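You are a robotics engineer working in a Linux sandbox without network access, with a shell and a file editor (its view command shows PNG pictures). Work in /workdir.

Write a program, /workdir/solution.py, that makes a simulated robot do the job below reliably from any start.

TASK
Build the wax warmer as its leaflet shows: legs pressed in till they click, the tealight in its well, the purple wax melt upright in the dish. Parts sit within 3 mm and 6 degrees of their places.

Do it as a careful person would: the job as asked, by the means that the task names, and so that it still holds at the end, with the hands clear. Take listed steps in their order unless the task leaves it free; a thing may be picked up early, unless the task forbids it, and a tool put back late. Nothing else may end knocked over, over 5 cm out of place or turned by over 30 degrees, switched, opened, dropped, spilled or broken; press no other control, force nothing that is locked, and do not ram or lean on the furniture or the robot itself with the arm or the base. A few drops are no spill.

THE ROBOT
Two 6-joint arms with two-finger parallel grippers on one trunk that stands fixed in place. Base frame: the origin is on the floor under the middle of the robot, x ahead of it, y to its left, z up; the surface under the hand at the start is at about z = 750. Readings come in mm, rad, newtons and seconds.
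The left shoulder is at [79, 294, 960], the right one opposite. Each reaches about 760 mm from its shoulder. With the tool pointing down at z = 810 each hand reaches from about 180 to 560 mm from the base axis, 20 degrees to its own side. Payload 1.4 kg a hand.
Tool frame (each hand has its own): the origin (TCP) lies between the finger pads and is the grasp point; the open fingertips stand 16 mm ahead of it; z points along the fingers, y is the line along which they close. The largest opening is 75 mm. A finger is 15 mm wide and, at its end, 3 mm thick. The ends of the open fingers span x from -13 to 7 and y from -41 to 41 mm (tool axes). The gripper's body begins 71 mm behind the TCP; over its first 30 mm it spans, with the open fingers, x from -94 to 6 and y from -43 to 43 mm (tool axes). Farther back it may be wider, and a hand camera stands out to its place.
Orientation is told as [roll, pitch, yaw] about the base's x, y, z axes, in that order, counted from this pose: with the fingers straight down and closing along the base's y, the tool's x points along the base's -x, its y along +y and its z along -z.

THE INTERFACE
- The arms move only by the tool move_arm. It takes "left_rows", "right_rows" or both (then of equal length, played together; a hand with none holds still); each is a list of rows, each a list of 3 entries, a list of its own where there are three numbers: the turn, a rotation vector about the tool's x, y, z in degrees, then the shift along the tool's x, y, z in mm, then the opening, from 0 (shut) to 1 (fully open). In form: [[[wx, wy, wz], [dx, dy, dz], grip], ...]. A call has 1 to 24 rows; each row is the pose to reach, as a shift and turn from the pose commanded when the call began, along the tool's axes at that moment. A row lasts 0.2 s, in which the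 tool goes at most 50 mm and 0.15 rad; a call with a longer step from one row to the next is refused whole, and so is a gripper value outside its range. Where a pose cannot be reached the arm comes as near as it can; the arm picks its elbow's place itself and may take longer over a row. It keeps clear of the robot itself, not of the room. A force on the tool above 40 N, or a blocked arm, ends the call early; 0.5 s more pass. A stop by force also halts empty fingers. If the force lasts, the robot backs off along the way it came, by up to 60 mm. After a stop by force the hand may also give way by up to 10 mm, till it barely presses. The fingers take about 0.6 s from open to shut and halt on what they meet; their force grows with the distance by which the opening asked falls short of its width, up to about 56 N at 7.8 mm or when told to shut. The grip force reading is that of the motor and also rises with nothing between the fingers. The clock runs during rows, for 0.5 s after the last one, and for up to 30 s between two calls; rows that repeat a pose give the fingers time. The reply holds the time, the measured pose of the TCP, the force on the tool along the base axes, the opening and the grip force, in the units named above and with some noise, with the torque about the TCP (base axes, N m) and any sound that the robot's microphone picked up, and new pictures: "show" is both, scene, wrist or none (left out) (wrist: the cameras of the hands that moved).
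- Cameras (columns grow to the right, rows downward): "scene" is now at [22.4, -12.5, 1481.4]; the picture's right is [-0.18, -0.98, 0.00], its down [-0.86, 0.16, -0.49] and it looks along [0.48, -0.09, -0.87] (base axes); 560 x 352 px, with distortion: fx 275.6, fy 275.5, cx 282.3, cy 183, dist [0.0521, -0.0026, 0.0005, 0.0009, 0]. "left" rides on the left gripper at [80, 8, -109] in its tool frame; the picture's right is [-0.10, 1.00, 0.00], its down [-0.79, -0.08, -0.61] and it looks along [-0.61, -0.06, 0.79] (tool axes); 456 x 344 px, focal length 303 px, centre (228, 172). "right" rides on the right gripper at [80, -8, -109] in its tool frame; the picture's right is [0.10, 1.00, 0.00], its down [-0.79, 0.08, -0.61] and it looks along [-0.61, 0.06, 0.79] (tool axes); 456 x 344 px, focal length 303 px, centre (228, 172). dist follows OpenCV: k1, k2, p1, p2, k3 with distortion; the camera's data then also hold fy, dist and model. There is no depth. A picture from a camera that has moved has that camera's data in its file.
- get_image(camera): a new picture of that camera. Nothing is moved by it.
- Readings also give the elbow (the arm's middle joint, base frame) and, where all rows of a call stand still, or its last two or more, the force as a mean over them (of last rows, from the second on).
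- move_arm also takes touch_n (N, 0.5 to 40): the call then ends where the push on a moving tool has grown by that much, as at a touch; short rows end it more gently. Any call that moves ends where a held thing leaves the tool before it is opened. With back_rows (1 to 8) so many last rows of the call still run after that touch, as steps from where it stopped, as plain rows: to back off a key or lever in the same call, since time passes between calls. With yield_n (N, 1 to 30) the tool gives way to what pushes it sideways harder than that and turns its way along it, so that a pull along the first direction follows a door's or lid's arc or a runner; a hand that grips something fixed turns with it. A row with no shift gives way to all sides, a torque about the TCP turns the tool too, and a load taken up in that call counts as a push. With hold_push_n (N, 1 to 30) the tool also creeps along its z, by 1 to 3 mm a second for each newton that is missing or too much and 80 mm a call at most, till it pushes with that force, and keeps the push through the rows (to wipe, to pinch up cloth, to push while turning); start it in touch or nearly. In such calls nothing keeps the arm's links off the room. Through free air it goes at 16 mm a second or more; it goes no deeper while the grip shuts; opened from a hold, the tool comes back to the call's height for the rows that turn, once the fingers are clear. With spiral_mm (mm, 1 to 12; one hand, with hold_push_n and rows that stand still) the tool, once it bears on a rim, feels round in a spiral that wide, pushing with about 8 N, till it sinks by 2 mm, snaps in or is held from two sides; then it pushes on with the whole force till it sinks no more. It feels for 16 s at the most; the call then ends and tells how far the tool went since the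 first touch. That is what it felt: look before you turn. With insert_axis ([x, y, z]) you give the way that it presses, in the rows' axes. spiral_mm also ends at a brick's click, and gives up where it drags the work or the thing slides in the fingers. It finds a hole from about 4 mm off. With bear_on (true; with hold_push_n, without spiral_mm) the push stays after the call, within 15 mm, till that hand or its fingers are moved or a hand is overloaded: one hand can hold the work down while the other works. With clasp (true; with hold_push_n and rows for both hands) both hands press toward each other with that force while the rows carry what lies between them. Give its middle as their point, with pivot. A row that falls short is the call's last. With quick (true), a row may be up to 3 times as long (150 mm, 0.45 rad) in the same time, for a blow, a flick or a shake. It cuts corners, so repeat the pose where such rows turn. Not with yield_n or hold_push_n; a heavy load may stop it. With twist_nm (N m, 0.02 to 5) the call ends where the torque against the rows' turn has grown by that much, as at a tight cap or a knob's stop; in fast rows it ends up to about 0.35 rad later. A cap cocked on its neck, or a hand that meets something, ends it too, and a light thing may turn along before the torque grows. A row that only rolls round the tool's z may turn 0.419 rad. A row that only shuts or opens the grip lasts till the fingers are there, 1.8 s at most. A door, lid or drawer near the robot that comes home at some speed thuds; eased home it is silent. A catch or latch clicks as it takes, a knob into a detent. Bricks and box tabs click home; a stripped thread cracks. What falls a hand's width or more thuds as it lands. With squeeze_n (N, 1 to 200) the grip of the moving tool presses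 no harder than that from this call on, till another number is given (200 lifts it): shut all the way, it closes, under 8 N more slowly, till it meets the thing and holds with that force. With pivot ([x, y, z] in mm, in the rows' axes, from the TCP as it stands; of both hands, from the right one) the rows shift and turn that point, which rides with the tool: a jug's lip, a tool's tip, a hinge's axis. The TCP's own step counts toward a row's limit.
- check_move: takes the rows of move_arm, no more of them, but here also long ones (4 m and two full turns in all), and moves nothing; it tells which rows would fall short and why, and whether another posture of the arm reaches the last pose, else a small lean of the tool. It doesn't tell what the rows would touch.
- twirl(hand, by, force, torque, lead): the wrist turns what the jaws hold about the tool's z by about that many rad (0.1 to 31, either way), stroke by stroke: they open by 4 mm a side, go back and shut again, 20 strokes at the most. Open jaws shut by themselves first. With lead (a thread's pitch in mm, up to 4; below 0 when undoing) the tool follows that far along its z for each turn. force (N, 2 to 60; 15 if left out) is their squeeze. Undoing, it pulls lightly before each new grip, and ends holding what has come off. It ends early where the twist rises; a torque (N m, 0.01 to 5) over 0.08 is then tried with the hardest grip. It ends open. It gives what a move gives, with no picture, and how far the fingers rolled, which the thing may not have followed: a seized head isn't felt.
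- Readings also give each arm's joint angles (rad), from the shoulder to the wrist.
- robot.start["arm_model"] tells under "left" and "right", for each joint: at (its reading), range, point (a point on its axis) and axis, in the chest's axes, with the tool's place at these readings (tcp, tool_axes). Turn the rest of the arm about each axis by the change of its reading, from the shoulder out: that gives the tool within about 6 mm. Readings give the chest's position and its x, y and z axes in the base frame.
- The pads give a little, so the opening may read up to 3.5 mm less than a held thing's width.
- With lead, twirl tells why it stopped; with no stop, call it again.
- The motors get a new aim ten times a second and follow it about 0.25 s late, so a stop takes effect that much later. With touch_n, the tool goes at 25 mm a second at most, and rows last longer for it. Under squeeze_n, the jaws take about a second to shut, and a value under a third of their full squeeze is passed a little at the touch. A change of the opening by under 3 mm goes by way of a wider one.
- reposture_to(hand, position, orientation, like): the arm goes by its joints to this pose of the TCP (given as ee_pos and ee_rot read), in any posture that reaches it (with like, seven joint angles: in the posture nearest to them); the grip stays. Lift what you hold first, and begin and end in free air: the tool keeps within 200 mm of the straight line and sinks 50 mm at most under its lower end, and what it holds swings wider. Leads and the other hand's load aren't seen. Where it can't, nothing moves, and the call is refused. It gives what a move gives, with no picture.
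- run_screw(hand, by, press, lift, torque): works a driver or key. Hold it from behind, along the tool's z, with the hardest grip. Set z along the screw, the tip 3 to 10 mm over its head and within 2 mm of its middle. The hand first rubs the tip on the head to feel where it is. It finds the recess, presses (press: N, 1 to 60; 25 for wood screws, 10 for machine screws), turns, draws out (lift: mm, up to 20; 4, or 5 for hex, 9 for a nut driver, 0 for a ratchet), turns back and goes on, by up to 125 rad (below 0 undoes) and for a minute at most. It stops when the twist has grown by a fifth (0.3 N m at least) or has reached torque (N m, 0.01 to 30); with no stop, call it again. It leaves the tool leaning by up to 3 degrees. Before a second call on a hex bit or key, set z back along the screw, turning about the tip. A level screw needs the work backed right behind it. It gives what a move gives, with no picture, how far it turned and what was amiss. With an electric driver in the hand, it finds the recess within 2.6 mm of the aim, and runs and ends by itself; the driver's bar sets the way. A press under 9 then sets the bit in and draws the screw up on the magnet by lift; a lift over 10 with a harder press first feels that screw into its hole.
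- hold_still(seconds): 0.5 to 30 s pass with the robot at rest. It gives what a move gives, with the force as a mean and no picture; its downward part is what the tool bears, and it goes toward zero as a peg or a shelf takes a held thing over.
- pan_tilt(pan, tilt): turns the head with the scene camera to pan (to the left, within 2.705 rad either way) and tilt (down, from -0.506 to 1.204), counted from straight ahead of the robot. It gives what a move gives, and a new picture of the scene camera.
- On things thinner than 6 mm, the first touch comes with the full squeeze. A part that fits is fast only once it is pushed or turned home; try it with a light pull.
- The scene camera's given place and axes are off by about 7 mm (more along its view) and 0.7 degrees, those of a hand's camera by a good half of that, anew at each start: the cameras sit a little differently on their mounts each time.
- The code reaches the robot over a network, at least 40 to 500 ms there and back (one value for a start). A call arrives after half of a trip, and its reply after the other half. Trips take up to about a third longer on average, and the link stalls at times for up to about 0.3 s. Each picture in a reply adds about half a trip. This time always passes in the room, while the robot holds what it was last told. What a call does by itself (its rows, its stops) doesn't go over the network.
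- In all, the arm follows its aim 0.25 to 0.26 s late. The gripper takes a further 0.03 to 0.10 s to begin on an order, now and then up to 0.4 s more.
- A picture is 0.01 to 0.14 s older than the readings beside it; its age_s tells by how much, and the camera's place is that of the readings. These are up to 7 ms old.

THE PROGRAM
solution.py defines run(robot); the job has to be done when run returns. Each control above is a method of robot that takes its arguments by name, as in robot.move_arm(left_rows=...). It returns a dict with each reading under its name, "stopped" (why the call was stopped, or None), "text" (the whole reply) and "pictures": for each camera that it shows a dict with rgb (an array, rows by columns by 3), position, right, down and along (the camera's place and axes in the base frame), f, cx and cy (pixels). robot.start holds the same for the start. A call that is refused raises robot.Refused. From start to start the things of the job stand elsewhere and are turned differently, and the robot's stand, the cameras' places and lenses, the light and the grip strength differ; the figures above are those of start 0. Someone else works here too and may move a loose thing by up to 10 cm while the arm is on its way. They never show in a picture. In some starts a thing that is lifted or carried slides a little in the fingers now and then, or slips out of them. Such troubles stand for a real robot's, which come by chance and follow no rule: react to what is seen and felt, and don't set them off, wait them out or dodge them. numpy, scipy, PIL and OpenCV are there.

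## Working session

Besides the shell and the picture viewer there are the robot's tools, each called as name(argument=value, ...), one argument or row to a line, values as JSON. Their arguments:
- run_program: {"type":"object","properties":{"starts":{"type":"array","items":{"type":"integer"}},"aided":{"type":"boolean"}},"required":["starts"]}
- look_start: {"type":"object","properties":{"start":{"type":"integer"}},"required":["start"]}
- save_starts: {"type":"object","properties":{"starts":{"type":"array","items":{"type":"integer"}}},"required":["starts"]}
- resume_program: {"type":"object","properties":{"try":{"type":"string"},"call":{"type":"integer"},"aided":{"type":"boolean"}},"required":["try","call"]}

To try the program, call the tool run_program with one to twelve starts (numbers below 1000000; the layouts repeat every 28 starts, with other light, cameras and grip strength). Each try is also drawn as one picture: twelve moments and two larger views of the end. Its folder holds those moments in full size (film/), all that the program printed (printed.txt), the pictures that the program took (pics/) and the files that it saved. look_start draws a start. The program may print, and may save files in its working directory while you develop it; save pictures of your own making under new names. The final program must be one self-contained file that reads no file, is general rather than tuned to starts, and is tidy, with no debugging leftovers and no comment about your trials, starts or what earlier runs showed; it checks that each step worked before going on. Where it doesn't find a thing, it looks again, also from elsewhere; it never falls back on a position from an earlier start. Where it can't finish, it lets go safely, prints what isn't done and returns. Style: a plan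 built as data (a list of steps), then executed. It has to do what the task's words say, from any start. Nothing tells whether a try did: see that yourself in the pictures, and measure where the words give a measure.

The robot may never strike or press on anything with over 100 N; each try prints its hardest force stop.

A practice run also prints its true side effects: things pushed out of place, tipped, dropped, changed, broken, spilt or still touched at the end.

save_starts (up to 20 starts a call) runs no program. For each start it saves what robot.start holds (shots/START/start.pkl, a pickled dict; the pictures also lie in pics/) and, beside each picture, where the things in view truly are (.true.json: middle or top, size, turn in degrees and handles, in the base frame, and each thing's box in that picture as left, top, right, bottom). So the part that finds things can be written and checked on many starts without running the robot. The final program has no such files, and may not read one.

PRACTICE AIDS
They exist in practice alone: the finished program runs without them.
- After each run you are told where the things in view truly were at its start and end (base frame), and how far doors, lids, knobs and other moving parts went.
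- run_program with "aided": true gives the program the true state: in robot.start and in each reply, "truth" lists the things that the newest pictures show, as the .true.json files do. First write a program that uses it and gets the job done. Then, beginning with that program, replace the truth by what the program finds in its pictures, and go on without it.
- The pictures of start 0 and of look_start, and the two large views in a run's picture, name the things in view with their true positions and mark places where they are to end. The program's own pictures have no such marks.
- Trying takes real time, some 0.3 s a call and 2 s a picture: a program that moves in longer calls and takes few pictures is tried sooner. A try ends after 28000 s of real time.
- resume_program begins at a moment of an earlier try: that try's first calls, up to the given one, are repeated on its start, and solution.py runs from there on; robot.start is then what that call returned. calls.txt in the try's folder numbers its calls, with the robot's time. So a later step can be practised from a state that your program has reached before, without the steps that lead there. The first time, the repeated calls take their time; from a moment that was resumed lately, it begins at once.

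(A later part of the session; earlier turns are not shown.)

```bash
cd /workdir && cat src/e_vision.py
```

```text
# ---------------------------------------------------------------- seeing

Outline = namedtuple('Outline', 'pixels normals tints sure curves motion')
RAY_STEPS = np.r_[np.arange(2.5, 30, 2.5), np.arange(30, 330, 4.0)]


def camera_pose(data):
    U, _, V = np.linalg.svd(np.array([data['right'], data['down'], data['along']], float).T)
    return frame(U @ V, data['position'])


def sample(image, pixels):
    flat = (pixels.reshape(len(pixels), -1, 2) - 0.5).astype(np.float32)
    values = cv2.remap(image, flat, None, cv2.INTER_CUBIC, borderMode=cv2.BORDER_REPLICATE)
    return values.reshape(pixels.shape[:-1] + image.shape[2:])


def response(change, level, tints):
    """How well colour changes across edges agree with the expected ones, whatever the light."""
    change = 140 * change / (level + 25)
    signed = (change * tints[:, None]).sum(-1)
    return np.where(tints.any(1)[:, None], signed, np.linalg.norm(change, axis=-1) / 1.7)


def hidden(eye, points, solids, owner=None):
    """Which points have something between them and the eye."""
    rays = points[:, None] + RAY_STEPS[:, None] * unit(eye - points)[:, None]
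    rays = np.where(RAY_STEPS[:, None] < np.linalg.norm(eye - points, axis=1)[:, None, None] - 35, rays, 1e4)
    blocked = (deck(rays) < 0).any(1)
    for solid in solids:
        if isinstance(solid, Arm):
            blocked |= (solid.distance(rays) < 1.5).any(1)
        elif solid.distance(rays[::4, ::4]).min() < 40:
            blocked |= (solid.distance(rays) < (-0.3 if solid is owner else 0.3)).any(1)
    return blocked


class Picture:
    """One picture, and the fitting of shapes to it."""

    def __init__(self, data, camera, solids):
        self.camera, self.belief, self.solids = camera, camera.belief, solids
        self.focal, self.centre = data['f'], np.array([data['cx'], data['cy']], float)
        rgb = np.ascontiguousarray(data['rgb'])
        if 'dist' in data:
            K = np.array([[data['f'], 0, data['cx']], [0, data.get('fy', data['f']), data['cy']], [0, 0, 1]])
            square = np.array([[data['f'], 0, data['cx']], [0, data['f'], data['cy']], [0, 0, 1]])
            rgb = cv2.undistort(rgb, K, np.array(data['dist'], float), None, square)
        self.image = rgb.astype(np.float32)
        self.blurred = cv2.GaussianBlur(self.image, (0, 0), 1.3)
        self.size = np.array(rgb.shape[1::-1])
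        self.random = np.random.default_rng(0)
        self.table_colour = None

    def project(self, points):
        """Pixels of points in the room, and whether they lie in the picture."""
        X = apply(invert(self.camera.pose()), points)
        pixels = self.focal * X[..., :2] / np.maximum(X[..., 2:], 1) + self.centre
        return pixels, (X[..., 2] > 40) & ((pixels > 4) & (pixels < self.size - 4)).all(-1)

    # outlines

    def outline(self, body, edges=None, spin=0.0, solids=None):
        """The visible edge points of a body, and how a twist of the body would move them."""
        T, camera = body.pose() @ frame(rz(spin)), self.camera.pose()
        eye = apply(invert(T), camera[:3, 3])
        edges = edges or body.edges(eye)
        traces = [edge.trace(eye, self.focal / np.linalg.norm(eye)) for edge in edges]
        curves = np.repeat(np.arange(len(edges)), [len(trace[0]) for trace in traces])
        points, tangents, inward = (np.vstack(part) for part in zip(*traces))
        points = apply(T, points)
        pixels, keep = self.project(points)
        keep &= points[:, 2] > TABLE + 2.5
        if keep.any() and not isinstance(body, Arm):
            keep[keep] = ~hidden(camera[:3, 3], points[keep], self.solids if solids is None else solids, body)
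        points, pixels, curves = points[keep], pixels[keep], curves[keep]
        depth = (points - camera[:3, 3]) @ camera[:3, 2]
        slopes = (self.focal * camera[:3, :2].T - (pixels - self.centre)[:, :, None] * camera[:3, 2])
        slopes /= depth[:, None, None]
        along, inside = (np.einsum('nij,nj->ni', slopes, v[keep] @ T[:3, :3].T) for v in (tangents, inward))
        normals = unit(along[:, ::-1] * [1, -1])
        normals *= np.sign((normals * inside).sum(1, keepdims=True))
        motion = np.concatenate([np.cross(points[:, None], slopes), slopes], 2)
        tints, sure = np.array([edge.tint for edge in edges], float), np.array([not edge.faint for edge in edges])
        return Outline(pixels, normals, tints[curves], sure[curves], curves, motion)

    def agreement(self, outline, shifts):
        """For each of some ways to shift the edge points, how much of the outline the picture shows there."""
        at, across = outline.pixels[:, None] + shifts, 2 * outline.normals[:, None]
        inside, outside = sample(self.blurred, at + across), sample(self.blurred, at - across)
        strength = np.maximum(response(inside - outside, (inside + outside) / 2, outline.tints), 0)
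        return np.average(strength / (strength + 14), 0, 0.3 + outline.sure)

    def best_shift(self, outline, spread):
        """Search the poses that the belief allows for the one which the picture shows."""
        values, vectors = np.linalg.eigh(spread)
        moves = outline.motion @ (vectors * np.sqrt(np.maximum(values, 0)))
        sway, best, scale = np.sqrt(np.square(moves).sum((1, 2)).mean()), np.zeros(6), 1.5
        while sway * scale > 2:
            trials = best + scale * self.random.standard_normal((int(np.clip(5 * (sway * scale) ** 2, 200, 4000)), 6))
            trials[0] = best
            score = self.agreement(outline, (moves @ trials.T).transpose(0, 2, 1))
            best, scale = trials[(score - 0.002 * np.square(trials).sum(1)).argmax()], scale / 3.5
        return moves @ best

    def find_edges(self, outline, pixels, reach):
        """Distance from each point to the edge nearest along its normal, and whether there is one."""
        steps = np.arange(-reach - 1.5, reach + 1.6, 0.5)
        normals = outline.normals[:, None]
        at = pixels[:, None] + steps[:, None] * normals
        profile = sum(sample(self.image, at + side * normals[..., ::-1] * [1, -1]) for side in (-0.8, 0, 0.8)) / 3
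        slope = response(profile[:, 4:] - profile[:, :-4], profile.mean(1, keepdims=True), outline.tints)
        steps = steps[3:-3]
        before, here, after = slope[:, :-2], slope[:, 1:-1], slope[:, 2:]
        peaks = np.where((here >= after) & (here > before), here * np.exp(-0.5 * (steps / reach) ** 2), 0)
        best = np.arange(len(peaks)), peaks.argmax(1)
        bend = np.minimum(before[best] - 2 * here[best] + after[best], -1e-6)
        return steps[best[1]] + np.clip(0.25 * (before[best] - after[best]) / bend, -0.25, 0.25), peaks[best] > 6

    def fit(self, body, search=True):
        """Correct the belief by a body's outline, if that fits.

        Returns how much speaks for it: less than 0 if it does not fit, 0 if too little of it is in view.
        """
        belief, prior = self.belief, self.belief.mean.copy()
        rounds = [(4, 1.0 * search), (2.5, 0), (2, 0)]        # reach in pixels, share of the doubt that is searched
        while rounds:
            (reach, doubt), outline = rounds.pop(0), self.outline(body)
            if len(outline.pixels) < 9:
                belief.mean = prior
                return 0.0
            J = body.jacobian() - self.camera.jacobian()
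            spread = J @ belief.cov @ J.T
            shift = self.best_shift(outline, doubt * spread)
            if doubt == 1 and abs(shift).max() > 15:
                rounds.insert(0, (4, 0.04))
            offsets, found = self.find_edges(outline, outline.pixels + shift, reach)
            H = np.einsum('ni,nij->nj', outline.normals, outline.motion)
            measured = offsets + (shift * outline.normals).sum(1) + H @ J @ (belief.mean - prior)
            same = outline.curves[:, None] == np.unique(outline.curves)
            trust = found * np.minimum(1, 16 / (same @ same.sum(0))) / 0.45 ** 2
            misses = offsets
            for scale in (reach / 2, reach / 3, reach / 4):
                weights = trust / (1 + (misses / scale) ** 2) ** 2
                shared = weights[:, None] * same          # each curve may be off as a whole by a part of a pixel
                W = np.diag(weights) - shared / (shared.sum(0) + 1 / 0.35 ** 2) @ shared.T
                gain = np.linalg.solve(np.eye(6) + H.T @ W @ H @ spread, H.T @ W)
                pull = gain @ measured
                misses = measured - H @ spread @ pull
            belief.mean = prior + belief.cov @ J.T @ pull
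        close = abs(misses) < np.maximum(1.1, 0.8 * np.linalg.norm(outline.motion[:, 0, 3:], axis=1))
        telling = outline.sure.sum() >= 9
        merit = (outline.sure | ~telling) / np.sqrt(same @ same.sum(0)) @ ((found & close) - 0.55)
        if merit <= 0 or pull @ spread @ pull > max(30, 5 * merit):
            belief.mean = prior
            return np.clip(merit, -2, -0.5) * telling
        cov = belief.cov - belief.cov @ J.T @ gain @ H @ J @ belief.cov
        belief.cov = (cov + cov.T) / 2
        return merit

    def fit_spin(self, body):
        """Turn a thing with three holes until they lie where the picture has them."""
        holes, spins = [edge for edge in body.shape.edges if edge.keyed], np.arange(-60, 60, 2) * DEG
        scores = np.zeros(len(spins))
        for i, spin in enumerate(spins):
            outline = self.outline(body, holes, spin, [s for s in self.solids if isinstance(s, Arm)])
            if len(outline.pixels) >= 16:
                scores[i] = self.agreement(outline, np.zeros((1, 1, 2)))[0]
        best = scores.argmax()
        rival = scores[abs(wrap(spins - spins[best], 120 * DEG)) > 14 * DEG].max()
        if scores[best] > 0.3 and scores[best] > 1.4 * rival:
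            body.attach(body.parent)
            body.local = body.local @ frame(rz(spins[best]))
            turn = np.eye(Belief.SIZE)
            turn[body.at, body.at] = adjoint(frame(rz(-spins[best])))
            self.belief.cov = turn @ self.belief.cov @ turn.T
            self.belief.reset(slice(body.at.start + 2, body.at.start + 3), [3 * DEG])
            self.fit(body)

    def track(self, body, search=True):
        fits = self.fit(body, search) > 0
        if fits and not body.spin_known():
            self.fit_spin(body)
        return fits

    # searching the table

    def colours(self, points):
        """log(R/G), log(B/G) and log(G) at points in the room; not a number where they are out of view."""
        pixels, inside = self.project(points)
        r, g, b = np.moveaxis(np.log(np.maximum(sample(self.image, pixels), 0) + 6), -1, 0)
        return np.where(inside[..., None], np.stack([r - g, b - g, g], -1), np.nan)

    def wall_behind(self, leaflet):
        """How far behind the leaflet's middle the wall stands: a dark line runs along it, just above its foot."""
        gaps = np.arange(104, 220, 2.0)
        grid = leaflet + np.stack(np.meshgrid(gaps, np.arange(240, 700, 5), [0], indexing='ij'), -1)[:, :, 0]
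        return gaps[np.median(np.nan_to_num(self.colours(grid)[..., 2], nan=9.0), 1).argmin()] - 11

    def covered(self, bodies, points):
        """Which points lie behind some of the given bodies."""
        cover = np.zeros(self.image.shape[:2], np.float32)
        for body in bodies:
            across, up = np.linspace(-1, 1, 61) * (body.shape.radius + 3), np.linspace(0, body.shape.height, 12)
            grid = np.stack(np.meshgrid(across, across, up), -1)
            corners = self.project(apply(body.pose(), grid[body.shape.distance(grid) < 4]))[0]
            cv2.fillConvexPoly(cover, cv2.convexHull(np.int32(np.clip(corners, -2000, 2000))), 1.0)
        return sample(cover, self.project(points)[0]) > 0.3

    def search(self, mark, area, alike=(), alone=True):
        """The few places in an area where a coloured patch fits best, each with how well, from 0 to 1.

        Known things of `alike` colour are left out; a patch that is `alone` has bare table round it.
        """
        cell = 3.0
        x, y = np.meshgrid(np.arange(100, 850, cell), np.arange(-800, 650, cell), indexing='ij')
        points = np.stack([x, y, np.full(x.shape, TABLE + mark.height)], -1)
        colours = self.colours(points)
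        if self.table_colour is None:
            middle = colours[(abs(x - 450) < 190) & (abs(y + 30) < 300) & (colours[..., 2] > 4.4)]
            self.table_colour = np.median(middle, 0) if len(middle) > 500 else np.array([0.06, -0.2, 5.1])
        colours = np.nan_to_num(colours - self.table_colour, nan=9.0)

        def share(name):
            low, high = np.array(COLOURS[name]).T
            inside = np.minimum(colours - low, high - colours) / [0.04, 0.05, 0.2]
            return np.clip(inside.min(-1) + 0.5, 0, 1).astype(np.float32)

        table = share('table')
        own = share(mark.colour) if mark.colour else (1 - table) * (colours[..., 2] < 9)
        covered = self.covered(alike, points)
        outside = ((points < area[0]) | (points > area[1]))[..., :2].any(-1)
        own[covered | (outside & bool(mark.colour))] = 0
        table[covered] = 0.5
        scores = []
        grid = np.stack(np.meshgrid(*[np.arange(-85, 86) * cell] * 2, [0], indexing='ij'), -1)[:, :, 0]
        for heading in mark.headings:
            u, v, _ = np.moveaxis(grid @ rz(heading), -1, 0)
            patch = mark.patch(u, v)
            gap = cv2.distanceTransform(np.uint8(~patch), cv2.DIST_L2, 5) * cell
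            around = (gap > 8) & (gap < 22) & (u < mark.back)
            window = np.ix_(*[abs(grid[..., i]).max(1 - i) <= abs(grid[gap < 22, i]).max() for i in (0, 1)])

            def mean(values, kernel):
                return cv2.filter2D(values, -1, np.float32(kernel[window] / kernel.sum()))

            bare = np.minimum(mean(table, around) / 0.35, 1) if alone else 1
            scores.append(mean(own, patch) * (1 - mean(own, around)) * bare)
        scores, places = np.array(scores) * ~outside, []
        for _ in range(3):
            heading, *at = np.unravel_index(scores.argmax(), scores.shape)
            place = np.r_[points[tuple(at)][:2], TABLE]
            places.append((scores.max(), frame(rz(mark.headings[heading]), place)))
            scores[:, np.hypot(x - place[0], y - place[1]) < 50] = 0
        return places


def weigh(pictures, body, guesses):
    """Keep that guess about a body which the pictures bear out best, and return how much speaks for it.

    `guesses` changes the belief for one guess after the other, and yields a head start for each.
    """
    before, best = body.save(), (-np.inf, 0.0, None)
    for favour in guesses:
        merit = sum(picture.fit(body) for picture in pictures)
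        if merit + favour > best[0]:
            best = (merit + favour, merit, body.save())
        body.restore(before)
    if best[1] > 0:
        body.restore(best[2])
    return best[1]


def shifts(body):
    """Guesses that a body is where it is believed, or has shifted a little in the fingers or on its support."""
    yield 1.0
    if isinstance(body.parent, Arm):
        swing = 0.1 if body.shape.grip.offset else 0.015
        for slide in np.arange(0, 0.4 * body.shape.height, 7):
            body.nudge(-slide * UP)
            body.loosen([0.015, 0.12, swing, 1.2, 0.2, 4], body.parent.grip_axes())
            yield -0.5
    else:
        turns = body.shape.keyed or body.shape is BLOCK or tilt_of(body.pose()) > 0.5
        sigma = [0.1, 0.1, 0, 4, 4, 4] if body.parent else [0, 0, 0.2 * turns, 10, 10, 0]
        body.loosen(sigma, frame(position=body.middle()))
        yield 0.0
```

View /workdir/v/a.png

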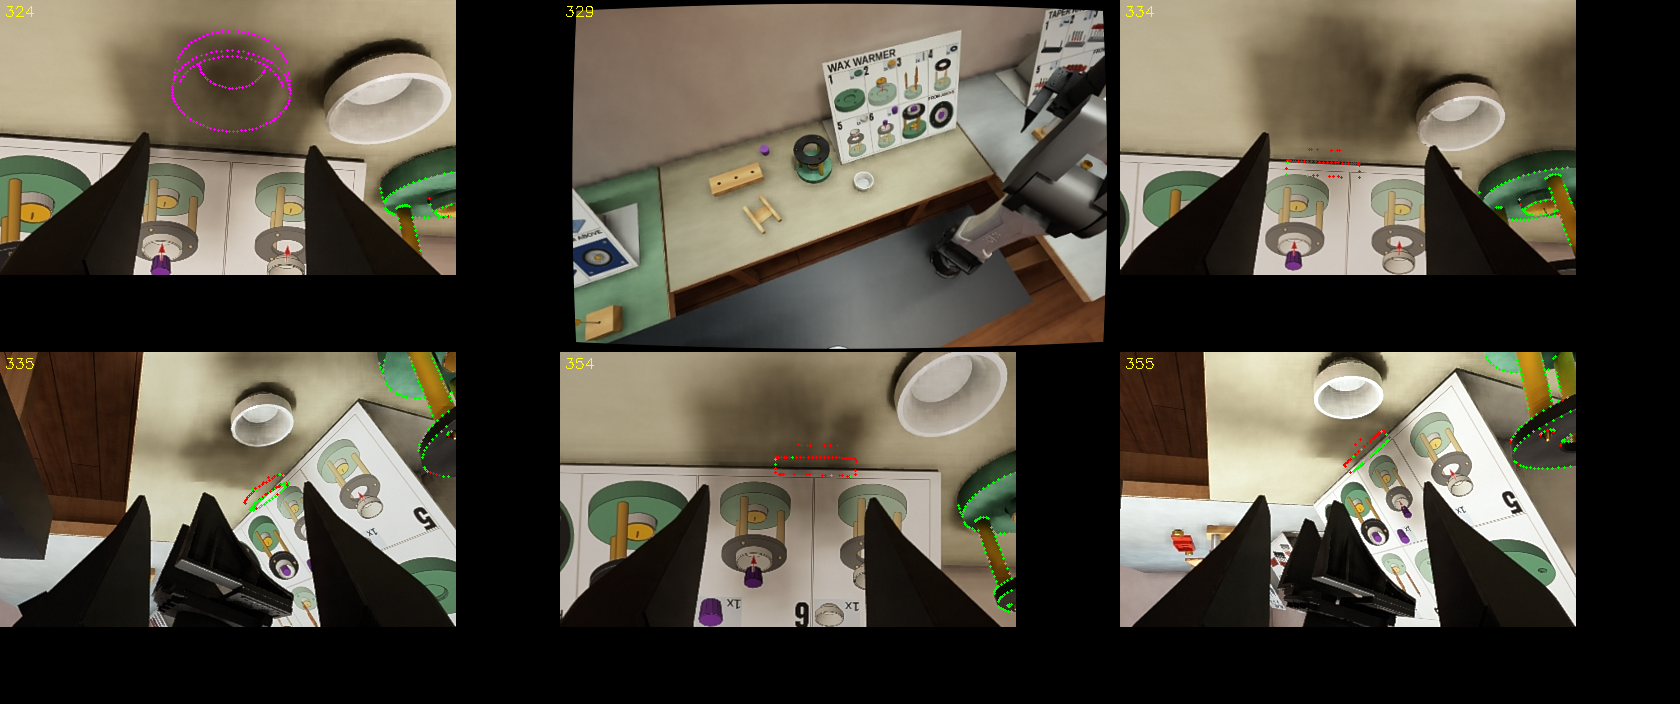

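```bash
cd /workdir && cat src/c_belief.py && cat ed.py && cat dev/tail.py | head -150
```

```text
# ---------------------------------------------------------------- what is believed about arms and things

class Belief:
    """Mean and covariance of all errors."""
    SIZE = 144

    def __init__(self):
        self.mean, self.cov, self.used = np.zeros(self.SIZE), np.zeros((self.SIZE, self.SIZE)), 0

    def add(self, sigma, mean=0.0):
        at = slice(self.used, self.used + len(sigma))
        self.used = at.stop
        self.reset(at, sigma, mean)
        return at

    def reset(self, at, sigma, mean=0.0):
        self.fade(at, 0.0, sigma)
        self.mean[at] = mean

    def fade(self, at, keep, sigma):
        """Keep only a share of what is known about some errors."""
        self.mean[at] *= keep
        self.cov[at] *= keep
        self.cov[:, at] *= keep
        self.cov[at, at] += (1 - keep ** 2) * np.diag(np.square(sigma))


class Body:
    """A frame that rides on another one, or stands in the room, with six errors: turn, then shift."""

    def __init__(self, belief, shape=None, parent=None, local=None, sigma=np.zeros(6)):
        self.belief, self.shape, self.parent, self.local = belief, shape, parent, local
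        self.at, self.lost = belief.add(sigma), local is None

    @property
    def known(self):
        return not self.lost and (self.parent is None or self.parent.known)

    def save(self):
        return self.parent, self.local, self.lost, self.belief.mean.copy(), self.belief.cov.copy()

    def restore(self, saved):
        self.parent, self.local, self.lost = saved[:3]
        self.belief.mean, self.belief.cov = saved[3].copy(), saved[4].copy()

    def put(self, parent, local, sigma, lost=False):
        self.parent, self.local, self.lost = parent, local, lost
        self.belief.reset(self.at, sigma)

    def relative(self):
        error = self.belief.mean[self.at]
        return self.local @ frame(rotation(error[:3]), error[3:])

    def pose(self):
        return self.relative() if self.parent is None else self.parent.pose() @ self.relative()

    def middle(self):
        return apply(self.pose(), UP * self.shape.height / 2)

    def jacobian(self):
        J = np.zeros((6, Belief.SIZE)) if self.parent is None else self.parent.jacobian()
        J[:, self.at] += adjoint(self.pose())
        return J

    def attach(self, parent):
        """From now on ride on another frame, from the same pose."""
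        T, J, belief = self.pose(), self.jacobian(), self.belief
        change = np.eye(Belief.SIZE)
        change[self.at] = adjoint(invert(T)) @ (J if parent is None else J - parent.jacobian())
        belief.cov = change @ belief.cov @ change.T
        belief.mean[self.at] = 0
        self.parent, self.local = parent, T if parent is None else invert(parent.pose()) @ T

    def loosen(self, sigma, axes=None):
        """Allow for an unknown turn and shift in the given axes, else in the body's own."""
        A = np.eye(6) if axes is None else adjoint(invert(self.pose()) @ axes)
        self.belief.cov[self.at, self.at] += A @ np.diag(np.square(sigma)) @ A.T

    def nudge(self, shift):
        self.belief.mean[self.at][3:] += shift

    def spin_known(self):
        return not self.shape.keyed or self.belief.cov[self.at, self.at][2, 2] < (8 * DEG) ** 2

    def edges(self, eye):
        if self.shape.sidelong and (self.lost or unit(eye - self.shape.height * UP)[2] < 0.25):
            return self.shape.sidelong
        return [edge for edge in self.shape.edges if self.spin_known() or not edge.keyed]

    def distance(self, points):
        return self.shape.distance(apply(invert(self.pose()), points))


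def sub(f,a,b):
    import glob
    f=glob.glob(f'/workdir/src/{f}_*.py')[0] if len(f)==1 else '/workdir/'+f
    s=open(f).read(); assert s.count(a)==1,(f,a,s.count(a)); open(f,'w').write(s.replace(a,b))
def span(f,a,b,new):
    """replace from the start of a up to the start of b"""
    import glob
    f=glob.glob(f'/workdir/src/{f}_*.py')[0] if len(f)==1 else '/workdir/'+f
    s=open(f).read(); assert s.count(a)==1,(f,a,s.count(a)); i=s.index(a); j=s.index(b,i+len(a)) if b else len(s)
    open(f,'w').write(s[:i]+new+s[j:])


# ======== development hooks (not part of the final program)
import pickle, time, traceback, zlib
DBG = []; REC = []; DRAW = {}
def say(*a): DBG.append(' '.join(str(x) for x in a))
np.set_printoptions(suppress=True, precision=1, linewidth=200)
class Spy:
    def __init__(s, robot): s.r = robot; s.start = robot.start; s.Refused = robot.Refused; REC.append(('start', None, robot.start))
    def __getattr__(s, name):
        def f(**kw):
            try: r = getattr(s.r, name)(**kw)
            except s.r.Refused as e:
                REC.append((name, kw, str(e))); say('REFUSED', name, e); raise
            REC.append((name, kw, r))
            extra = [x for x in r['text'].split('\n') if x and not x.startswith(('left_', 'right_', 'chest', 'head', 'time', 'left joints', 'right joints', 'picture', 'truth', 'stops so far', 'stopped in'))]
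            if name == 'move_arm':
                side = 'left' if 'left_rows' in kw else 'right'
                say(f'  #{len(REC)-1} {side[0]} n{len(kw[side+"_rows"])} p', np.array(r[side+'_ee_pos']), 'F', np.round(r[side+'_force']).astype(int), 'w', r[side+'_gripper_width'], r['stopped'] or '', extra or '')
            elif extra and extra != ['taken']: say('  #', len(REC)-1, name, extra)
            return r
        return f
JOB = [None]; STEP = [None]; FOCUS = []; INR = [0]
def hook(cls, name, before=None, after=None):
    old = getattr(cls, name)
    def new(self, *a, **k):
        c = before(self, *a, **k) if before else None
        r = old(self, *a, **k)
        if after: after(self, r, c, *a, **k)
        return r
    setattr(cls, name, new)
def nm(b): return b.side if isinstance(b, Arm) else b.shape.name
class Note:
    def __init__(s, p): s.n, s.name, s.log, s.marks = p.n, p.name, p.log, p.marks
    def __str__(s): return f'  pic #{s.n} {s.name} ' + ' '.join(s.log)
def _pic(self, r, c, *a, **k):
    self.n = len(REC)-1; self.name = a[1].parent.side[0] if a[1].parent else 's'; self.log = []; self.marks = []
    DBG.append(Note(self))
hook(Picture, '__init__', after=_pic)
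def _snd(self, r, c, *a, **k):
    lag = self.command-self.reading
    if abs(lag).max() > 0.025: DBG[-1] = str(DBG[-1]) + ' lag ' + str(np.round(1000*lag).astype(int))
hook(Arm, 'send', after=_snd)
def _fit0(self, body, *a, **k):
    return invert(self.camera.pose()) @ body.pose()
def _fit(self, r, c, body, *a, **k):
    if not r or INR[0]: return
    o = self.outline(body)
    if len(o.pixels) < 5: return
    off, found = self.find_edges(o, o.pixels, 2)
    good = found & (abs(off) < 1.1); sure = o.sure; d = np.linalg.norm((invert(self.camera.pose()) @ body.pose() - c)[:3, 3])
    if not FOCUS or body in FOCUS: self.log.append(f'{nm(body)[:5]}{"" if r > 0 else "!"}({len(off)} {100*good[sure].mean() if sure.any() else 0:.0f} d{d:.1f})')
    self.marks.append((o.pixels, good, r > 0))
hook(Picture, 'fit', _fit0, _fit)
_weigh = weigh
def weigh(pictures, body, guesses):
    cs = [_fit0(p, body) for p in pictures]; INR[0] = 1; lost = body.lost
    r = _weigh(pictures, body, guesses); INR[0] = 0
    for p, c in zip(pictures, cs): _fit(p, r or -1, c, body)
    if lost: say(f'  WEIGH {nm(body)} merit {r:.1f} middle', body.middle(), 'tilt %.0f' % (tilt_of(body.pose())/DEG), 'dir %.0f' % (np.arctan2(body.pose()[1, 2], body.pose()[0, 2])/DEG), 'on', body.parent and nm(body.parent), f'cpu {time.process_time():.0f}')
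    return r
hook(Picture, 'search', after=lambda self, r, c, mark, *a, **k: self.log.append(f'[{mark.colour} {r[0][0]:.2f} {r[1][0]:.2f}]'))
for _n in ('survey', 'calibrate', 'pick', 'place', 'release', 'find', 'back_off'):
    hook(Job, _n, lambda self, *a, _n=_n, **k: say(_n, f'cpu {time.process_time():.0f}'))
hook(Job, 'identify', lambda self, part, spot, homes: say('identify at', spot[:3, 3], round(yaw_of(spot)/DEG)))
def _look(self, r, c, arms, focus=()):
    FOCUS.clear(); st = STEP[0]
    for th in focus:
        if st and th is st.part and (isinstance(th.parent, Arm) or th.parent is st.support):
            o = invert(self.seat_pose(st)) @ th.pose()
            say('  =', 'off', self.offset(st), 'tilt %.1f' % (tilt_of(o)/DEG), *(('yaw %.1f' % wrap(yaw_of(o)/DEG, 120),) if th is self.ring else ()), *(('in hand', th.relative()[:3, 3], '%.1f' % (np.arctan2(th.relative()[0, 2], -th.relative()[2, 2])/DEG)) if isinstance(th.parent, Arm) else ()))
hook(Job, 'look', lambda self, arms, focus=(): FOCUS.__setitem__(slice(None), focus), after=_look)
def _nm(self, g, c, step):
    if g[0] is None: say('GRASP none'); return
    if g[1] is None: say('GRASP held', g[2].name, self.seat_pose(g[2])[:3, 3]); return
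    H = step.part.pose() @ g[1]
    say('GRASP', g[2].name, g[0].side, 'pitch', round(np.arctan2(g[1][2, 0], -g[1][2, 2])/DEG * -1), 'h %.0f' % g[1][2, 3], 'head', round(heading_of(H)/DEG), 'q', np.round(g[0].inverse(H), 1), 'to', self.seat_pose(g[2])[:3, 3], f'cpu {time.process_time():.0f}')
hook(Job, 'next_move', after=_nm)
hook(Job, 'shove_plan', after=lambda self, r, c, part: say('GRASP shove', r[0].side, r[1][0][:3, 3], r[1][3][:3, 3], 'tilt %.0f head %.0f' % (180-tilt_of(r[1][0])/DEG, heading_of(r[1][0])/DEG), f'cpu {time.process_time():.0f}'))
hook(Job, 'place', lambda self, step, arm: STEP.__setitem__(0, step))
hook(Job, '__init__', lambda self, *a: JOB.__setitem__(0, self))
_mi = Mishap.__init__
def _m(self, *a): say('MISHAP', *a); _mi(self, *a)
Mishap.__init__ = _m
INJECT = []
def _tip(job, part, tilts):
    """Put a part on the table at the given tilts, one after the other, and forget where it is."""
    holds, pitches = hold_poses(part.shape.grip)
    for tilt, middle in tilts:
        for attempt in range(4):
            try:
                if attempt: job.back_off()
                job.survey([job.base])
                homes = [(job.block, s) for s in job.vacant(job.block, SLOTS, part)] if part.shape is LEG else []
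                if not part.known: job.find(part, homes)
                if isinstance(part.parent, Arm):
                    arm = part.parent; job.place(job.put_down(arm), arm); part.lost = True; job.find(part, homes)
                job.park(); job.inspect(part)
                spots = []
                for s in [st for sts in job.stops(part) for st in sts if st.support is None][:4]: spots.append(s.seat[:2, 3])
                moves = [Step('tip', part, None, part.shape.lying(h*DEG, tilt, [*sp, TABLE + middle]), 4, 0) for sp in spots[:3] for h in range(0, 360 if tilt else 1, 30)]
                picks = job.grasp_costs(part, part.pose(), holds, np.ones(len(holds), bool)); possible = np.isfinite(picks).any((0, 2, 3))
                totals = np.array([picks + job.grasp_costs(part, job.seat_pose(m), holds, possible).min(2)[:, :, None] for m in moves]).reshape(-1, 2, *holds.shape[:2])
                if not np.isfinite(totals).any(): say('INJECT impossible', nm(part), tilt); return
                m, side, kind, spin = np.unravel_index(totals.argmin(), totals.shape)
                say('INJECT', nm(part), tilt, 'pitch', pitches[kind], side)
                job.pick(part, job.arms[side], holds[kind, spin]); job.place(moves[m], job.arms[side]); part.lost = True
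                break
            except Mishap: pass
def _inject(self, r, c):
    while INJECT:
        name, tilts = INJECT.pop(0)
        part = self.legs[1] if name == 'leg' else getattr(self, name)
        _tip(self, part, tilts)
        if INJECT:
            try: self.find(part, [])
            except Mishap: pass
    say('INJECTED')
hook(Job, 'prepare', after=_inject)
SHIFT = {}
def _shift(self, step, arm):
    d = SHIFT.pop(len(self.mounted), None)
    if d is not None:
        say('INJECT base shift', d); self.base.local = frame(position=d) @ self.base.local
hook(Job, 'place', _shift)
_run = run
def finish():
    job = JOB[0]
    if job:
        for th in job.things(): say('END', nm(th), th.pose()[:3, 3], round(yaw_of(th.pose())/DEG), 'tilt %.1f' % (tilt_of(th.pose())/DEG))
    open('dbg.txt', 'w').write('\n'.join(str(x) for x in DBG) + '\n')
FORCE = []
_next = Job.next_move
def _forced(self, step):
    if step.part.shape.name in FORCE and tilt_of(step.part.pose()) > 1 and step.part.parent is None:
        FORCE.remove(step.part.shape.name); return None, None, step
    return _next(self, step)
Job.next_move = _forced
RESUME = None
def _resume(robot):
    import copy
    start = dict(robot.start); start['pictures'] = {s: robot.get_image(camera=s)['pictures'][s] for s in ('left', 'right')}
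    spy = Spy(robot); spy.start = start; REC[0] = ('start', None, start)
    job = Job(spy); count, name, last = RESUME; steps = job.plan()
    part = job.legs[0] if name == 'leg' else getattr(job, name)
    for b in [s.part for s in steps[:count]] + [part]:
        if b in job.untouched: job.untouched.remove(b)
    for arm in job.arms: Picture(start['pictures'][arm.side], arm.camera, []).fit(arm)
    job.persist(job.prepare); job.inspect(job.base)
    for s in steps[:count]:
```

```bash
cd /workdir && cat src/a_geometry.py src/b_shapes.py
```

```text
"""Build the wax warmer: tealight, three legs, ring, dish and melt on the base.

The arms are soft and their readings are some degrees off, so one Kalman filter holds the errors of
the arms and cameras together with the poses of all things, and every picture corrects it through
the outlines of the known shapes. One hand carries a part while the other watches from the side.
Lengths are in mm, angles in rad.
"""
import re
from collections import namedtuple
from dataclasses import dataclass
from functools import lru_cache
from itertools import chain, product

import cv2
import numpy as np

TABLE = 750.0
UP = np.array([0.0, 0.0, 1.0])
DEG = np.pi / 180


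class Mishap(Exception):
    """A step did not go as it should."""


SETBACKS = (Mishap, ArithmeticError, LookupError, ValueError, cv2.error)


# ---------------------------------------------------------------- geometry

def unit(v):
    return v / np.maximum(np.linalg.norm(v, axis=-1, keepdims=True), 1e-9)


def wrap(angle, period=2 * np.pi):
    return (angle + period / 2) % period - period / 2


def rotation(vector):
    return cv2.Rodrigues(np.array(vector, float))[0]


def rotation_vector(R):
    axis = np.array([R[2, 1] - R[1, 2], R[0, 2] - R[2, 0], R[1, 0] - R[0, 1]])
    return unit(axis) * np.arctan2(np.linalg.norm(axis), np.trace(R) - 1)


def rx(angle):
    c, s = np.cos(angle), np.sin(angle)
    return np.array([[1, 0, 0], [0, c, -s], [0, s, c]])


def ry(angle):
    c, s = np.cos(angle), np.sin(angle)
    return np.array([[c, 0, s], [0, 1, 0], [-s, 0, c]])


def rz(angle):
    c, s = np.cos(angle), np.sin(angle)
    return np.array([[c, -s, 0], [s, c, 0], [0, 0, 1]])


def frame(R=np.eye(3), position=(0, 0, 0)):
    T = np.eye(4)
    T[:3, :3], T[:3, 3] = R, position
    return T


def invert(T):
    return frame(T[:3, :3].T, -T[:3, :3].T @ T[:3, 3])


def apply(T, points):
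    return np.asarray(points, float) @ T[:3, :3].T + T[:3, 3]


def shifted(T, shift):
    return frame(T[:3, :3], T[:3, 3] + shift)


def raised(T, height):
    return shifted(T, height * UP)


def yaw_of(T):
    return np.arctan2(T[1, 0], T[0, 0])


def bearing_of(T):
    """The way that the z axis leans."""
    return np.arctan2(T[1, 2], T[0, 2])


def tilt_of(T):
    return np.arccos(np.clip(T[2, 2], -1, 1))


def adjoint(T):
    """Takes a small turn and shift in the axes of T to a twist about the origin."""
    R, p = T[:3, :3], T[:3, 3]
    return np.block([[R, np.zeros((3, 3))], [np.cross(p, R.T).T, R]])


# ---------------------------------------------------------------- shapes

# How the colour's shares change on crossing an edge inwards; ANY takes every change.
GREEN, PURPLE, WAX = (-1.5, 1.5, 0), (0.5, -1, 0.5), (0.5, 0.5, -1)
BRASS, WOOD, ANY = (0.5, 0.1, -0.6), (1.5, -0.9, -0.6), (0, 0, 0)
DARK, LIGHT = (-0.4, -0.5, -0.1), (0.4, 0.5, 0.1)

# Limits of log(R/G), log(B/G) and log(G), each counted from the colour of the table.
COLOURS = {
    'table': ((-0.09, 0.08), (-0.14, 0.07), (-0.7, 0.35)),
    'green': ((-0.8, -0.22), (-0.2, 0.2), (-0.9, 0.6)),
    'black': ((-0.2, 0.1), (0.0, 0.4), (-2.6, -0.6)),
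    'white': ((-0.13, 0.04), (0.08, 0.3), (-0.35, 0.9)),
    'purple': ((0.15, 1.2), (0.35, 1.8), (-1.6, 0.4)),
    'wax': ((-0.15, 0.33), (-1.4, -0.17), (-0.15, 0.9)),
    'wood': ((0.1, 0.7), (-2.0, -0.16), (-1.0, 0.3)),
}

# trace(eye, pixels per mm) gives the points, tangents and inward directions of an edge.
# A keyed edge shows the spin; a faint one helps a fit but need not show.
Edge = namedtuple('Edge', 'trace tint faint keyed', defaults=[False, False])


def corner(eye, points, wall, face, part):
    """Of a sharp edge: what stands out as an 'outline', shows as a 'crease', or is the 'border' of its face."""
    sight = unit(eye - points)
    on_wall, on_face = (wall * sight).sum(1), sight @ face
    keep = {'outline': (on_wall * on_face < 0) & (abs(on_wall) > 0.08),
            'crease': (on_wall > 0.15) & (on_face > 0.1), 'border': on_face > 0.1}[part]
    inward = -wall - face if part == 'outline' else -wall
    return points[keep], np.cross(wall, face)[keep], inward[keep]


def rim(radius, z, tint, part='outline', up=1, out=1, centre=(0, 0), faint=False):
    def trace(eye, scale):
        turn = np.linspace(0, 2 * np.pi, int(np.clip(1.8 * radius * scale, 14, 80)), endpoint=False)
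        radial = np.stack([np.cos(turn), np.sin(turn), 0 * turn], 1)
        return corner(eye, radius * radial + [*centre, z], out * radial, up * UP, part)
    return Edge(trace, tint, faint, any(centre))


def flank(r0, z0, r1, z1, tint, faint=False):
    def trace(eye, scale):
        slope, away = (r1 - r0) / (z1 - z0), np.hypot(eye[0], eye[1])
        cosine = (r0 + slope * (eye[2] - z0)) / max(away, 1e-6)
        share = np.tile(np.linspace(0.12, 0.88, int((z1 - z0) * scale / 5) + 1), 2 * (abs(cosine) < 0.9))
        sides = np.repeat([1, -1], len(share) // 2)
        turn = np.arctan2(eye[1], eye[0]) + sides * np.arccos(np.clip(cosine, -1, 1))
        radial = np.stack([np.cos(turn), np.sin(turn), 0 * turn], 1)
        along = slope * radial + UP
        return r0 * radial + z0 * UP + (z1 - z0) * share[:, None] * along, along, -radial
    return Edge(trace, tint, faint)


def line(a, b, inward, tint, ledge=False):
    a, b = np.array(a, float), np.array(b, float)

    def trace(eye, scale):
        count = int(np.clip(np.linalg.norm(b - a) * scale / 4, 3, 20))
        points = a + np.linspace(0.12, 0.88, count)[:, None] * (b - a)
        inwards = np.tile(np.array(inward, float), (count, 1))
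        if ledge:
            return corner(eye, points, -inwards, UP, 'outline')
        return points, np.tile(b - a, (count, 1)), inwards
    return Edge(trace, tint)


def tubes(*parts):
    """Distance from a stack of tubes, each given as (inner radius, outer radius, bottom, top)."""
    def distance(p):
        r, z = np.hypot(p[..., 0], p[..., 1]), p[..., 2]
        gaps = [(np.maximum(r - outer, (inner or -99) - r), np.maximum(low - z, z - high))
                for inner, outer, low, high in parts]
        return np.min([np.where((a > 0) & (b > 0), np.hypot(a, b), np.maximum(a, b)) for a, b in gaps], 0)
    return distance


def box(half_x, half_y, height):
    return lambda p: np.max(abs(p - [0, 0, height / 2]) - [half_x, half_y, height / 2], -1)


def easel(p):
    return np.max([abs(p[..., 1]) - 210, (abs(p[..., 0]) - 100 + p[..., 2] * 0.36) * 0.94, p[..., 2] - 267], 0)


def deck(p):
    """The plate that the robot's shoulders stand on."""
    return np.max([p[..., 0] - 168, abs(p[..., 1]) - 440, p[..., 2] - 856], 0)


def disc(outer, inner=0):
    return lambda x, y: (np.hypot(x, y) < outer) & (np.hypot(x, y) >= inner)


def strip(x0, x1, half_y):
    return lambda x, y: (x > x0) & (x < x1) & (abs(y) < half_y)


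# A thing seen from above: its colour (None: any but the table's), the patch that has it, the patch's height,
# the headings to try, and how far back the table shows round it.
Mark = namedtuple('Mark', 'colour patch height headings back', defaults=[(0,), np.inf])
# Width between the fingers, opening on the way, heights of the fingertips on an upright part and on a tipped one,
# distance from the axis, force.
Grip = namedtuple('Grip', 'width opening tips waist offset squeeze')


@dataclass(eq=False)
class Shape:
    name: str
    radius: float
    height: float
    distance: object
    edges: list
    mark: Mark = None
    grip: Grip = None
    rests: tuple = ()              # tilt in degrees and height of the middle, for each way to lie on the table
    sidelong: list = None          # other edges to go by when its top barely shows, or to tell how it lies

    @property
    def keyed(self):
        return any(edge.keyed for edge in self.edges)

    @property
    def hull(self):
        return np.array([(self.radius * np.cos(turn), self.radius * np.sin(turn), z)
                         for turn in np.arange(0, 360, 30) * DEG for z in np.linspace(0, self.height, 5)])

    def lying(self, heading, tilt, middle):
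        R = rz(heading) @ ry(tilt * DEG)
        return frame(R, middle - R @ UP * self.height / 2)


HOLES = [(41 * np.cos(a * DEG), 41 * np.sin(a * DEG)) for a in (90, 210, 330)]

BASE = Shape('base', 55, 22, tubes((0, 55, 0, 17), (21, 55, 0, 21.5)),
             [rim(55, 22, GREEN), rim(55, 22, LIGHT, 'crease'), flank(55, 2, 55, 20, GREEN),
              rim(19.1, 18.35, LIGHT, faint=True)] + [rim(3.95, 21.7, DARK, 'border', centre=hole) for hole in HOLES],
             Mark('green', disc(54), 13))
TEALIGHT = Shape('tealight', 19, 16, tubes((0, 18.8, 0, 15.8)),
                 [rim(17.4, 16.3, WAX, 'border'), rim(19, 0, ANY, up=-1, faint=True), flank(19, 1, 19, 15, ANY, True)],
                 Mark('wax', disc(16), 16), Grip(38, 66, (8.5,), 8, 0, 14), ((0, 8), (90, 19), (180, 8)),
                 [rim(17.4, 16.3, WAX, 'border'), rim(19, 16, ANY), rim(19, 0, ANY, up=-1), flank(19, 0, 19, 16, ANY),
                  rim(19, 0, ANY, 'crease', up=-1, faint=True)])
LEG = Shape('leg', 6, 98, tubes((0, 5.6, 11, 86), (0, 3.8, 0, 11), (0, 2, 86, 97)),
            [flank(5.7, 12, 5.7, 85, BRASS), rim(5.7, 11, BRASS, up=-1), rim(5.7, 85.9, ANY),
             flank(2.3, 89, 2.3, 94, ANY), flank(3.8, 1, 3.8, 8, BRASS), rim(3.5, 0, BRASS, up=-1)],
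            Mark('wood', strip(-42, 42, 5), 6, np.arange(-90, 90, 6) * DEG),
            Grip(12, 40, (44, 60), 52, 0, 200), ((90, 5.7),))
RING = Shape('ring', 51, 8, tubes((24.5, 50.6, 0, 7.7)),
             [rim(50.55, 8, DARK), rim(24.55, 8, DARK, out=-1), rim(50.55, 8, LIGHT, 'crease', faint=True),
              rim(50.55, 0, DARK, up=-1, faint=True), rim(24.55, 0, DARK, up=-1, out=-1, faint=True)]
             + [rim(3.4, 7.8, ANY, 'border', centre=hole) for hole in HOLES],
             Mark('black', disc(50, 26), 18), Grip(27, 48, (1,), 4, 37.2, 40), ((0, 4),))
DISH_EDGES = [rim(29, 26, ANY, 'border'), rim(29, 14, ANY, up=-1, faint=True), rim(17.8, 3.4, ANY, faint=True),
              flank(29, 14, 29, 26, ANY, True)]
DISH = Shape('dish', 29, 26, tubes((26.2, 28.8, 14, 25.8), (22.5, 25, 8, 14), (19, 21, 3, 8), (0, 19, 0, 3)),
             DISH_EDGES + [rim(26, 26, LIGHT, out=-1, faint=True)],
             Mark('white', disc(27), 18), Grip(58, 75, (17,), 19, 0, 18), ((0, 13), (80, 27), (180, 13)),
             DISH_EDGES + [rim(26, 26, LIGHT, out=-1)])
MELT = Shape('melt', 15, 24, tubes((0, 11, 0, 12), (0, 12.6, 12, 23.8)),
             [rim(14.5, 24, PURPLE), rim(14.5, 24, ANY, 'crease', faint=True), rim(11, 0, PURPLE, up=-1),
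              flank(11, 0, 14.5, 24, PURPLE)],
             Mark('purple', disc(14), 15), Grip(29.5, 56, (15,), 21, 0, 12), ((0, 12), (82, 12.6), (180, 12)))
BLOCK = Shape('leg block', 80, 22, box(28, 75, 22),
              [line((28 * s, -75, 22), (28 * s, 75, 22), (-s, 0, 0), WOOD, True) for s in (1, -1)]
              + [line((-28, 75 * s, 22), (28, 75 * s, 22), (0, -s, 0), WOOD, True) for s in (1, -1)],
              Mark('wood', strip(-32, 32, 75), 12, np.arange(-90, 90, 7.5) * DEG))
REST = Shape('ring rest', 59, 14, tubes((0, 56, 0, 13.5)), [])
LEAFLET = Shape('leaflet', 232, 265, easel,
                [line((-97, -210, 4), (-97, 210, 4), (0.36, 0, 1), (-0.3, 0, 1))]
                + [line((-96, 210 * s, 4), (-30, 210 * s, 187), (0, -s, 0), (-0.3, 0, 1)) for s in (1, -1)],
                Mark('white', strip(-97, -60, 210), 0, np.arange(-20, 21, 4) * DEG, -60))


def finger_edges(width):
    """The outline of both fingers as the hand's own camera sees it, in tool axes."""
    edges = []
    for s in (1, -1):
        y = s * width / 2
        edges += [line((-8.3, y, 16), (-35.7, y, -24), (1, 0, 0), DARK),
                  line((6.25, y, 16), (-8.3, y, 16), (0, 0, -1), DARK),
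                  line((6.25, y + s * 1.6, 16), (6.25, y + s * 6.25, -10), (0, -s, 0), DARK),
                  line((6.25, y + s * 8.2, -16), (6.25, y + s * 14.95, -32), (0, -s, 0), DARK)]
    return edges


def finger_thickness(z):
    return np.interp(z, (-62, -32, -16, -10, 16), (30, 15, 8.3, 6.3, 2.5))


def gripper_distance(p, width):
    """Distance of points in tool axes from the fingers and the gripper's body."""
    x, y, z = p[..., 0], abs(p[..., 1]) - width / 2, p[..., 2]
    finger = np.max([x - 6.3, 0.8 * (0.75 * (z - 16) - 8.3 - x), -y, y - finger_thickness(z), z - 16, -62 - z], 0)
    body, camera = box(50, 45, 140)(p - [-44, 0, -202]), box(50, 22, 24)(p - [56, 0, -128])
    return np.min([finger, body, camera], 0)


@lru_cache(64)
def gripper_spheres(width):
    """Centres (tool axes) and radii of spheres that fill the gripper, and which are fingertips."""
    spheres = []
    for z, s in product((13.5, 5, -5, -17, -31, -47), (1, -1)):
        half, back = finger_thickness(z) / 2, -8.3 - 0.85 * (16 - z)
        for x in np.linspace(back + half, 6.3 - half, 3 if z > 0 else 5):
            spheres.append((x, s * (width / 2 + half), z, half + 1))
    spheres += [(x, y, z, 20) for x, y, z in product((-75, -44, -13), (-27, 0, 27), (-80, -110))]
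    spheres += [(-44, 0, -138, 38), (25, 0, -112, 14), (45, 0, -112, 14), (65, 0, -112, 16), (88, 0, -116, 28)]
    spheres = np.array(spheres, float)
    return spheres[:, :3], spheres[:, 3], spheres[:, 2] > -20
```

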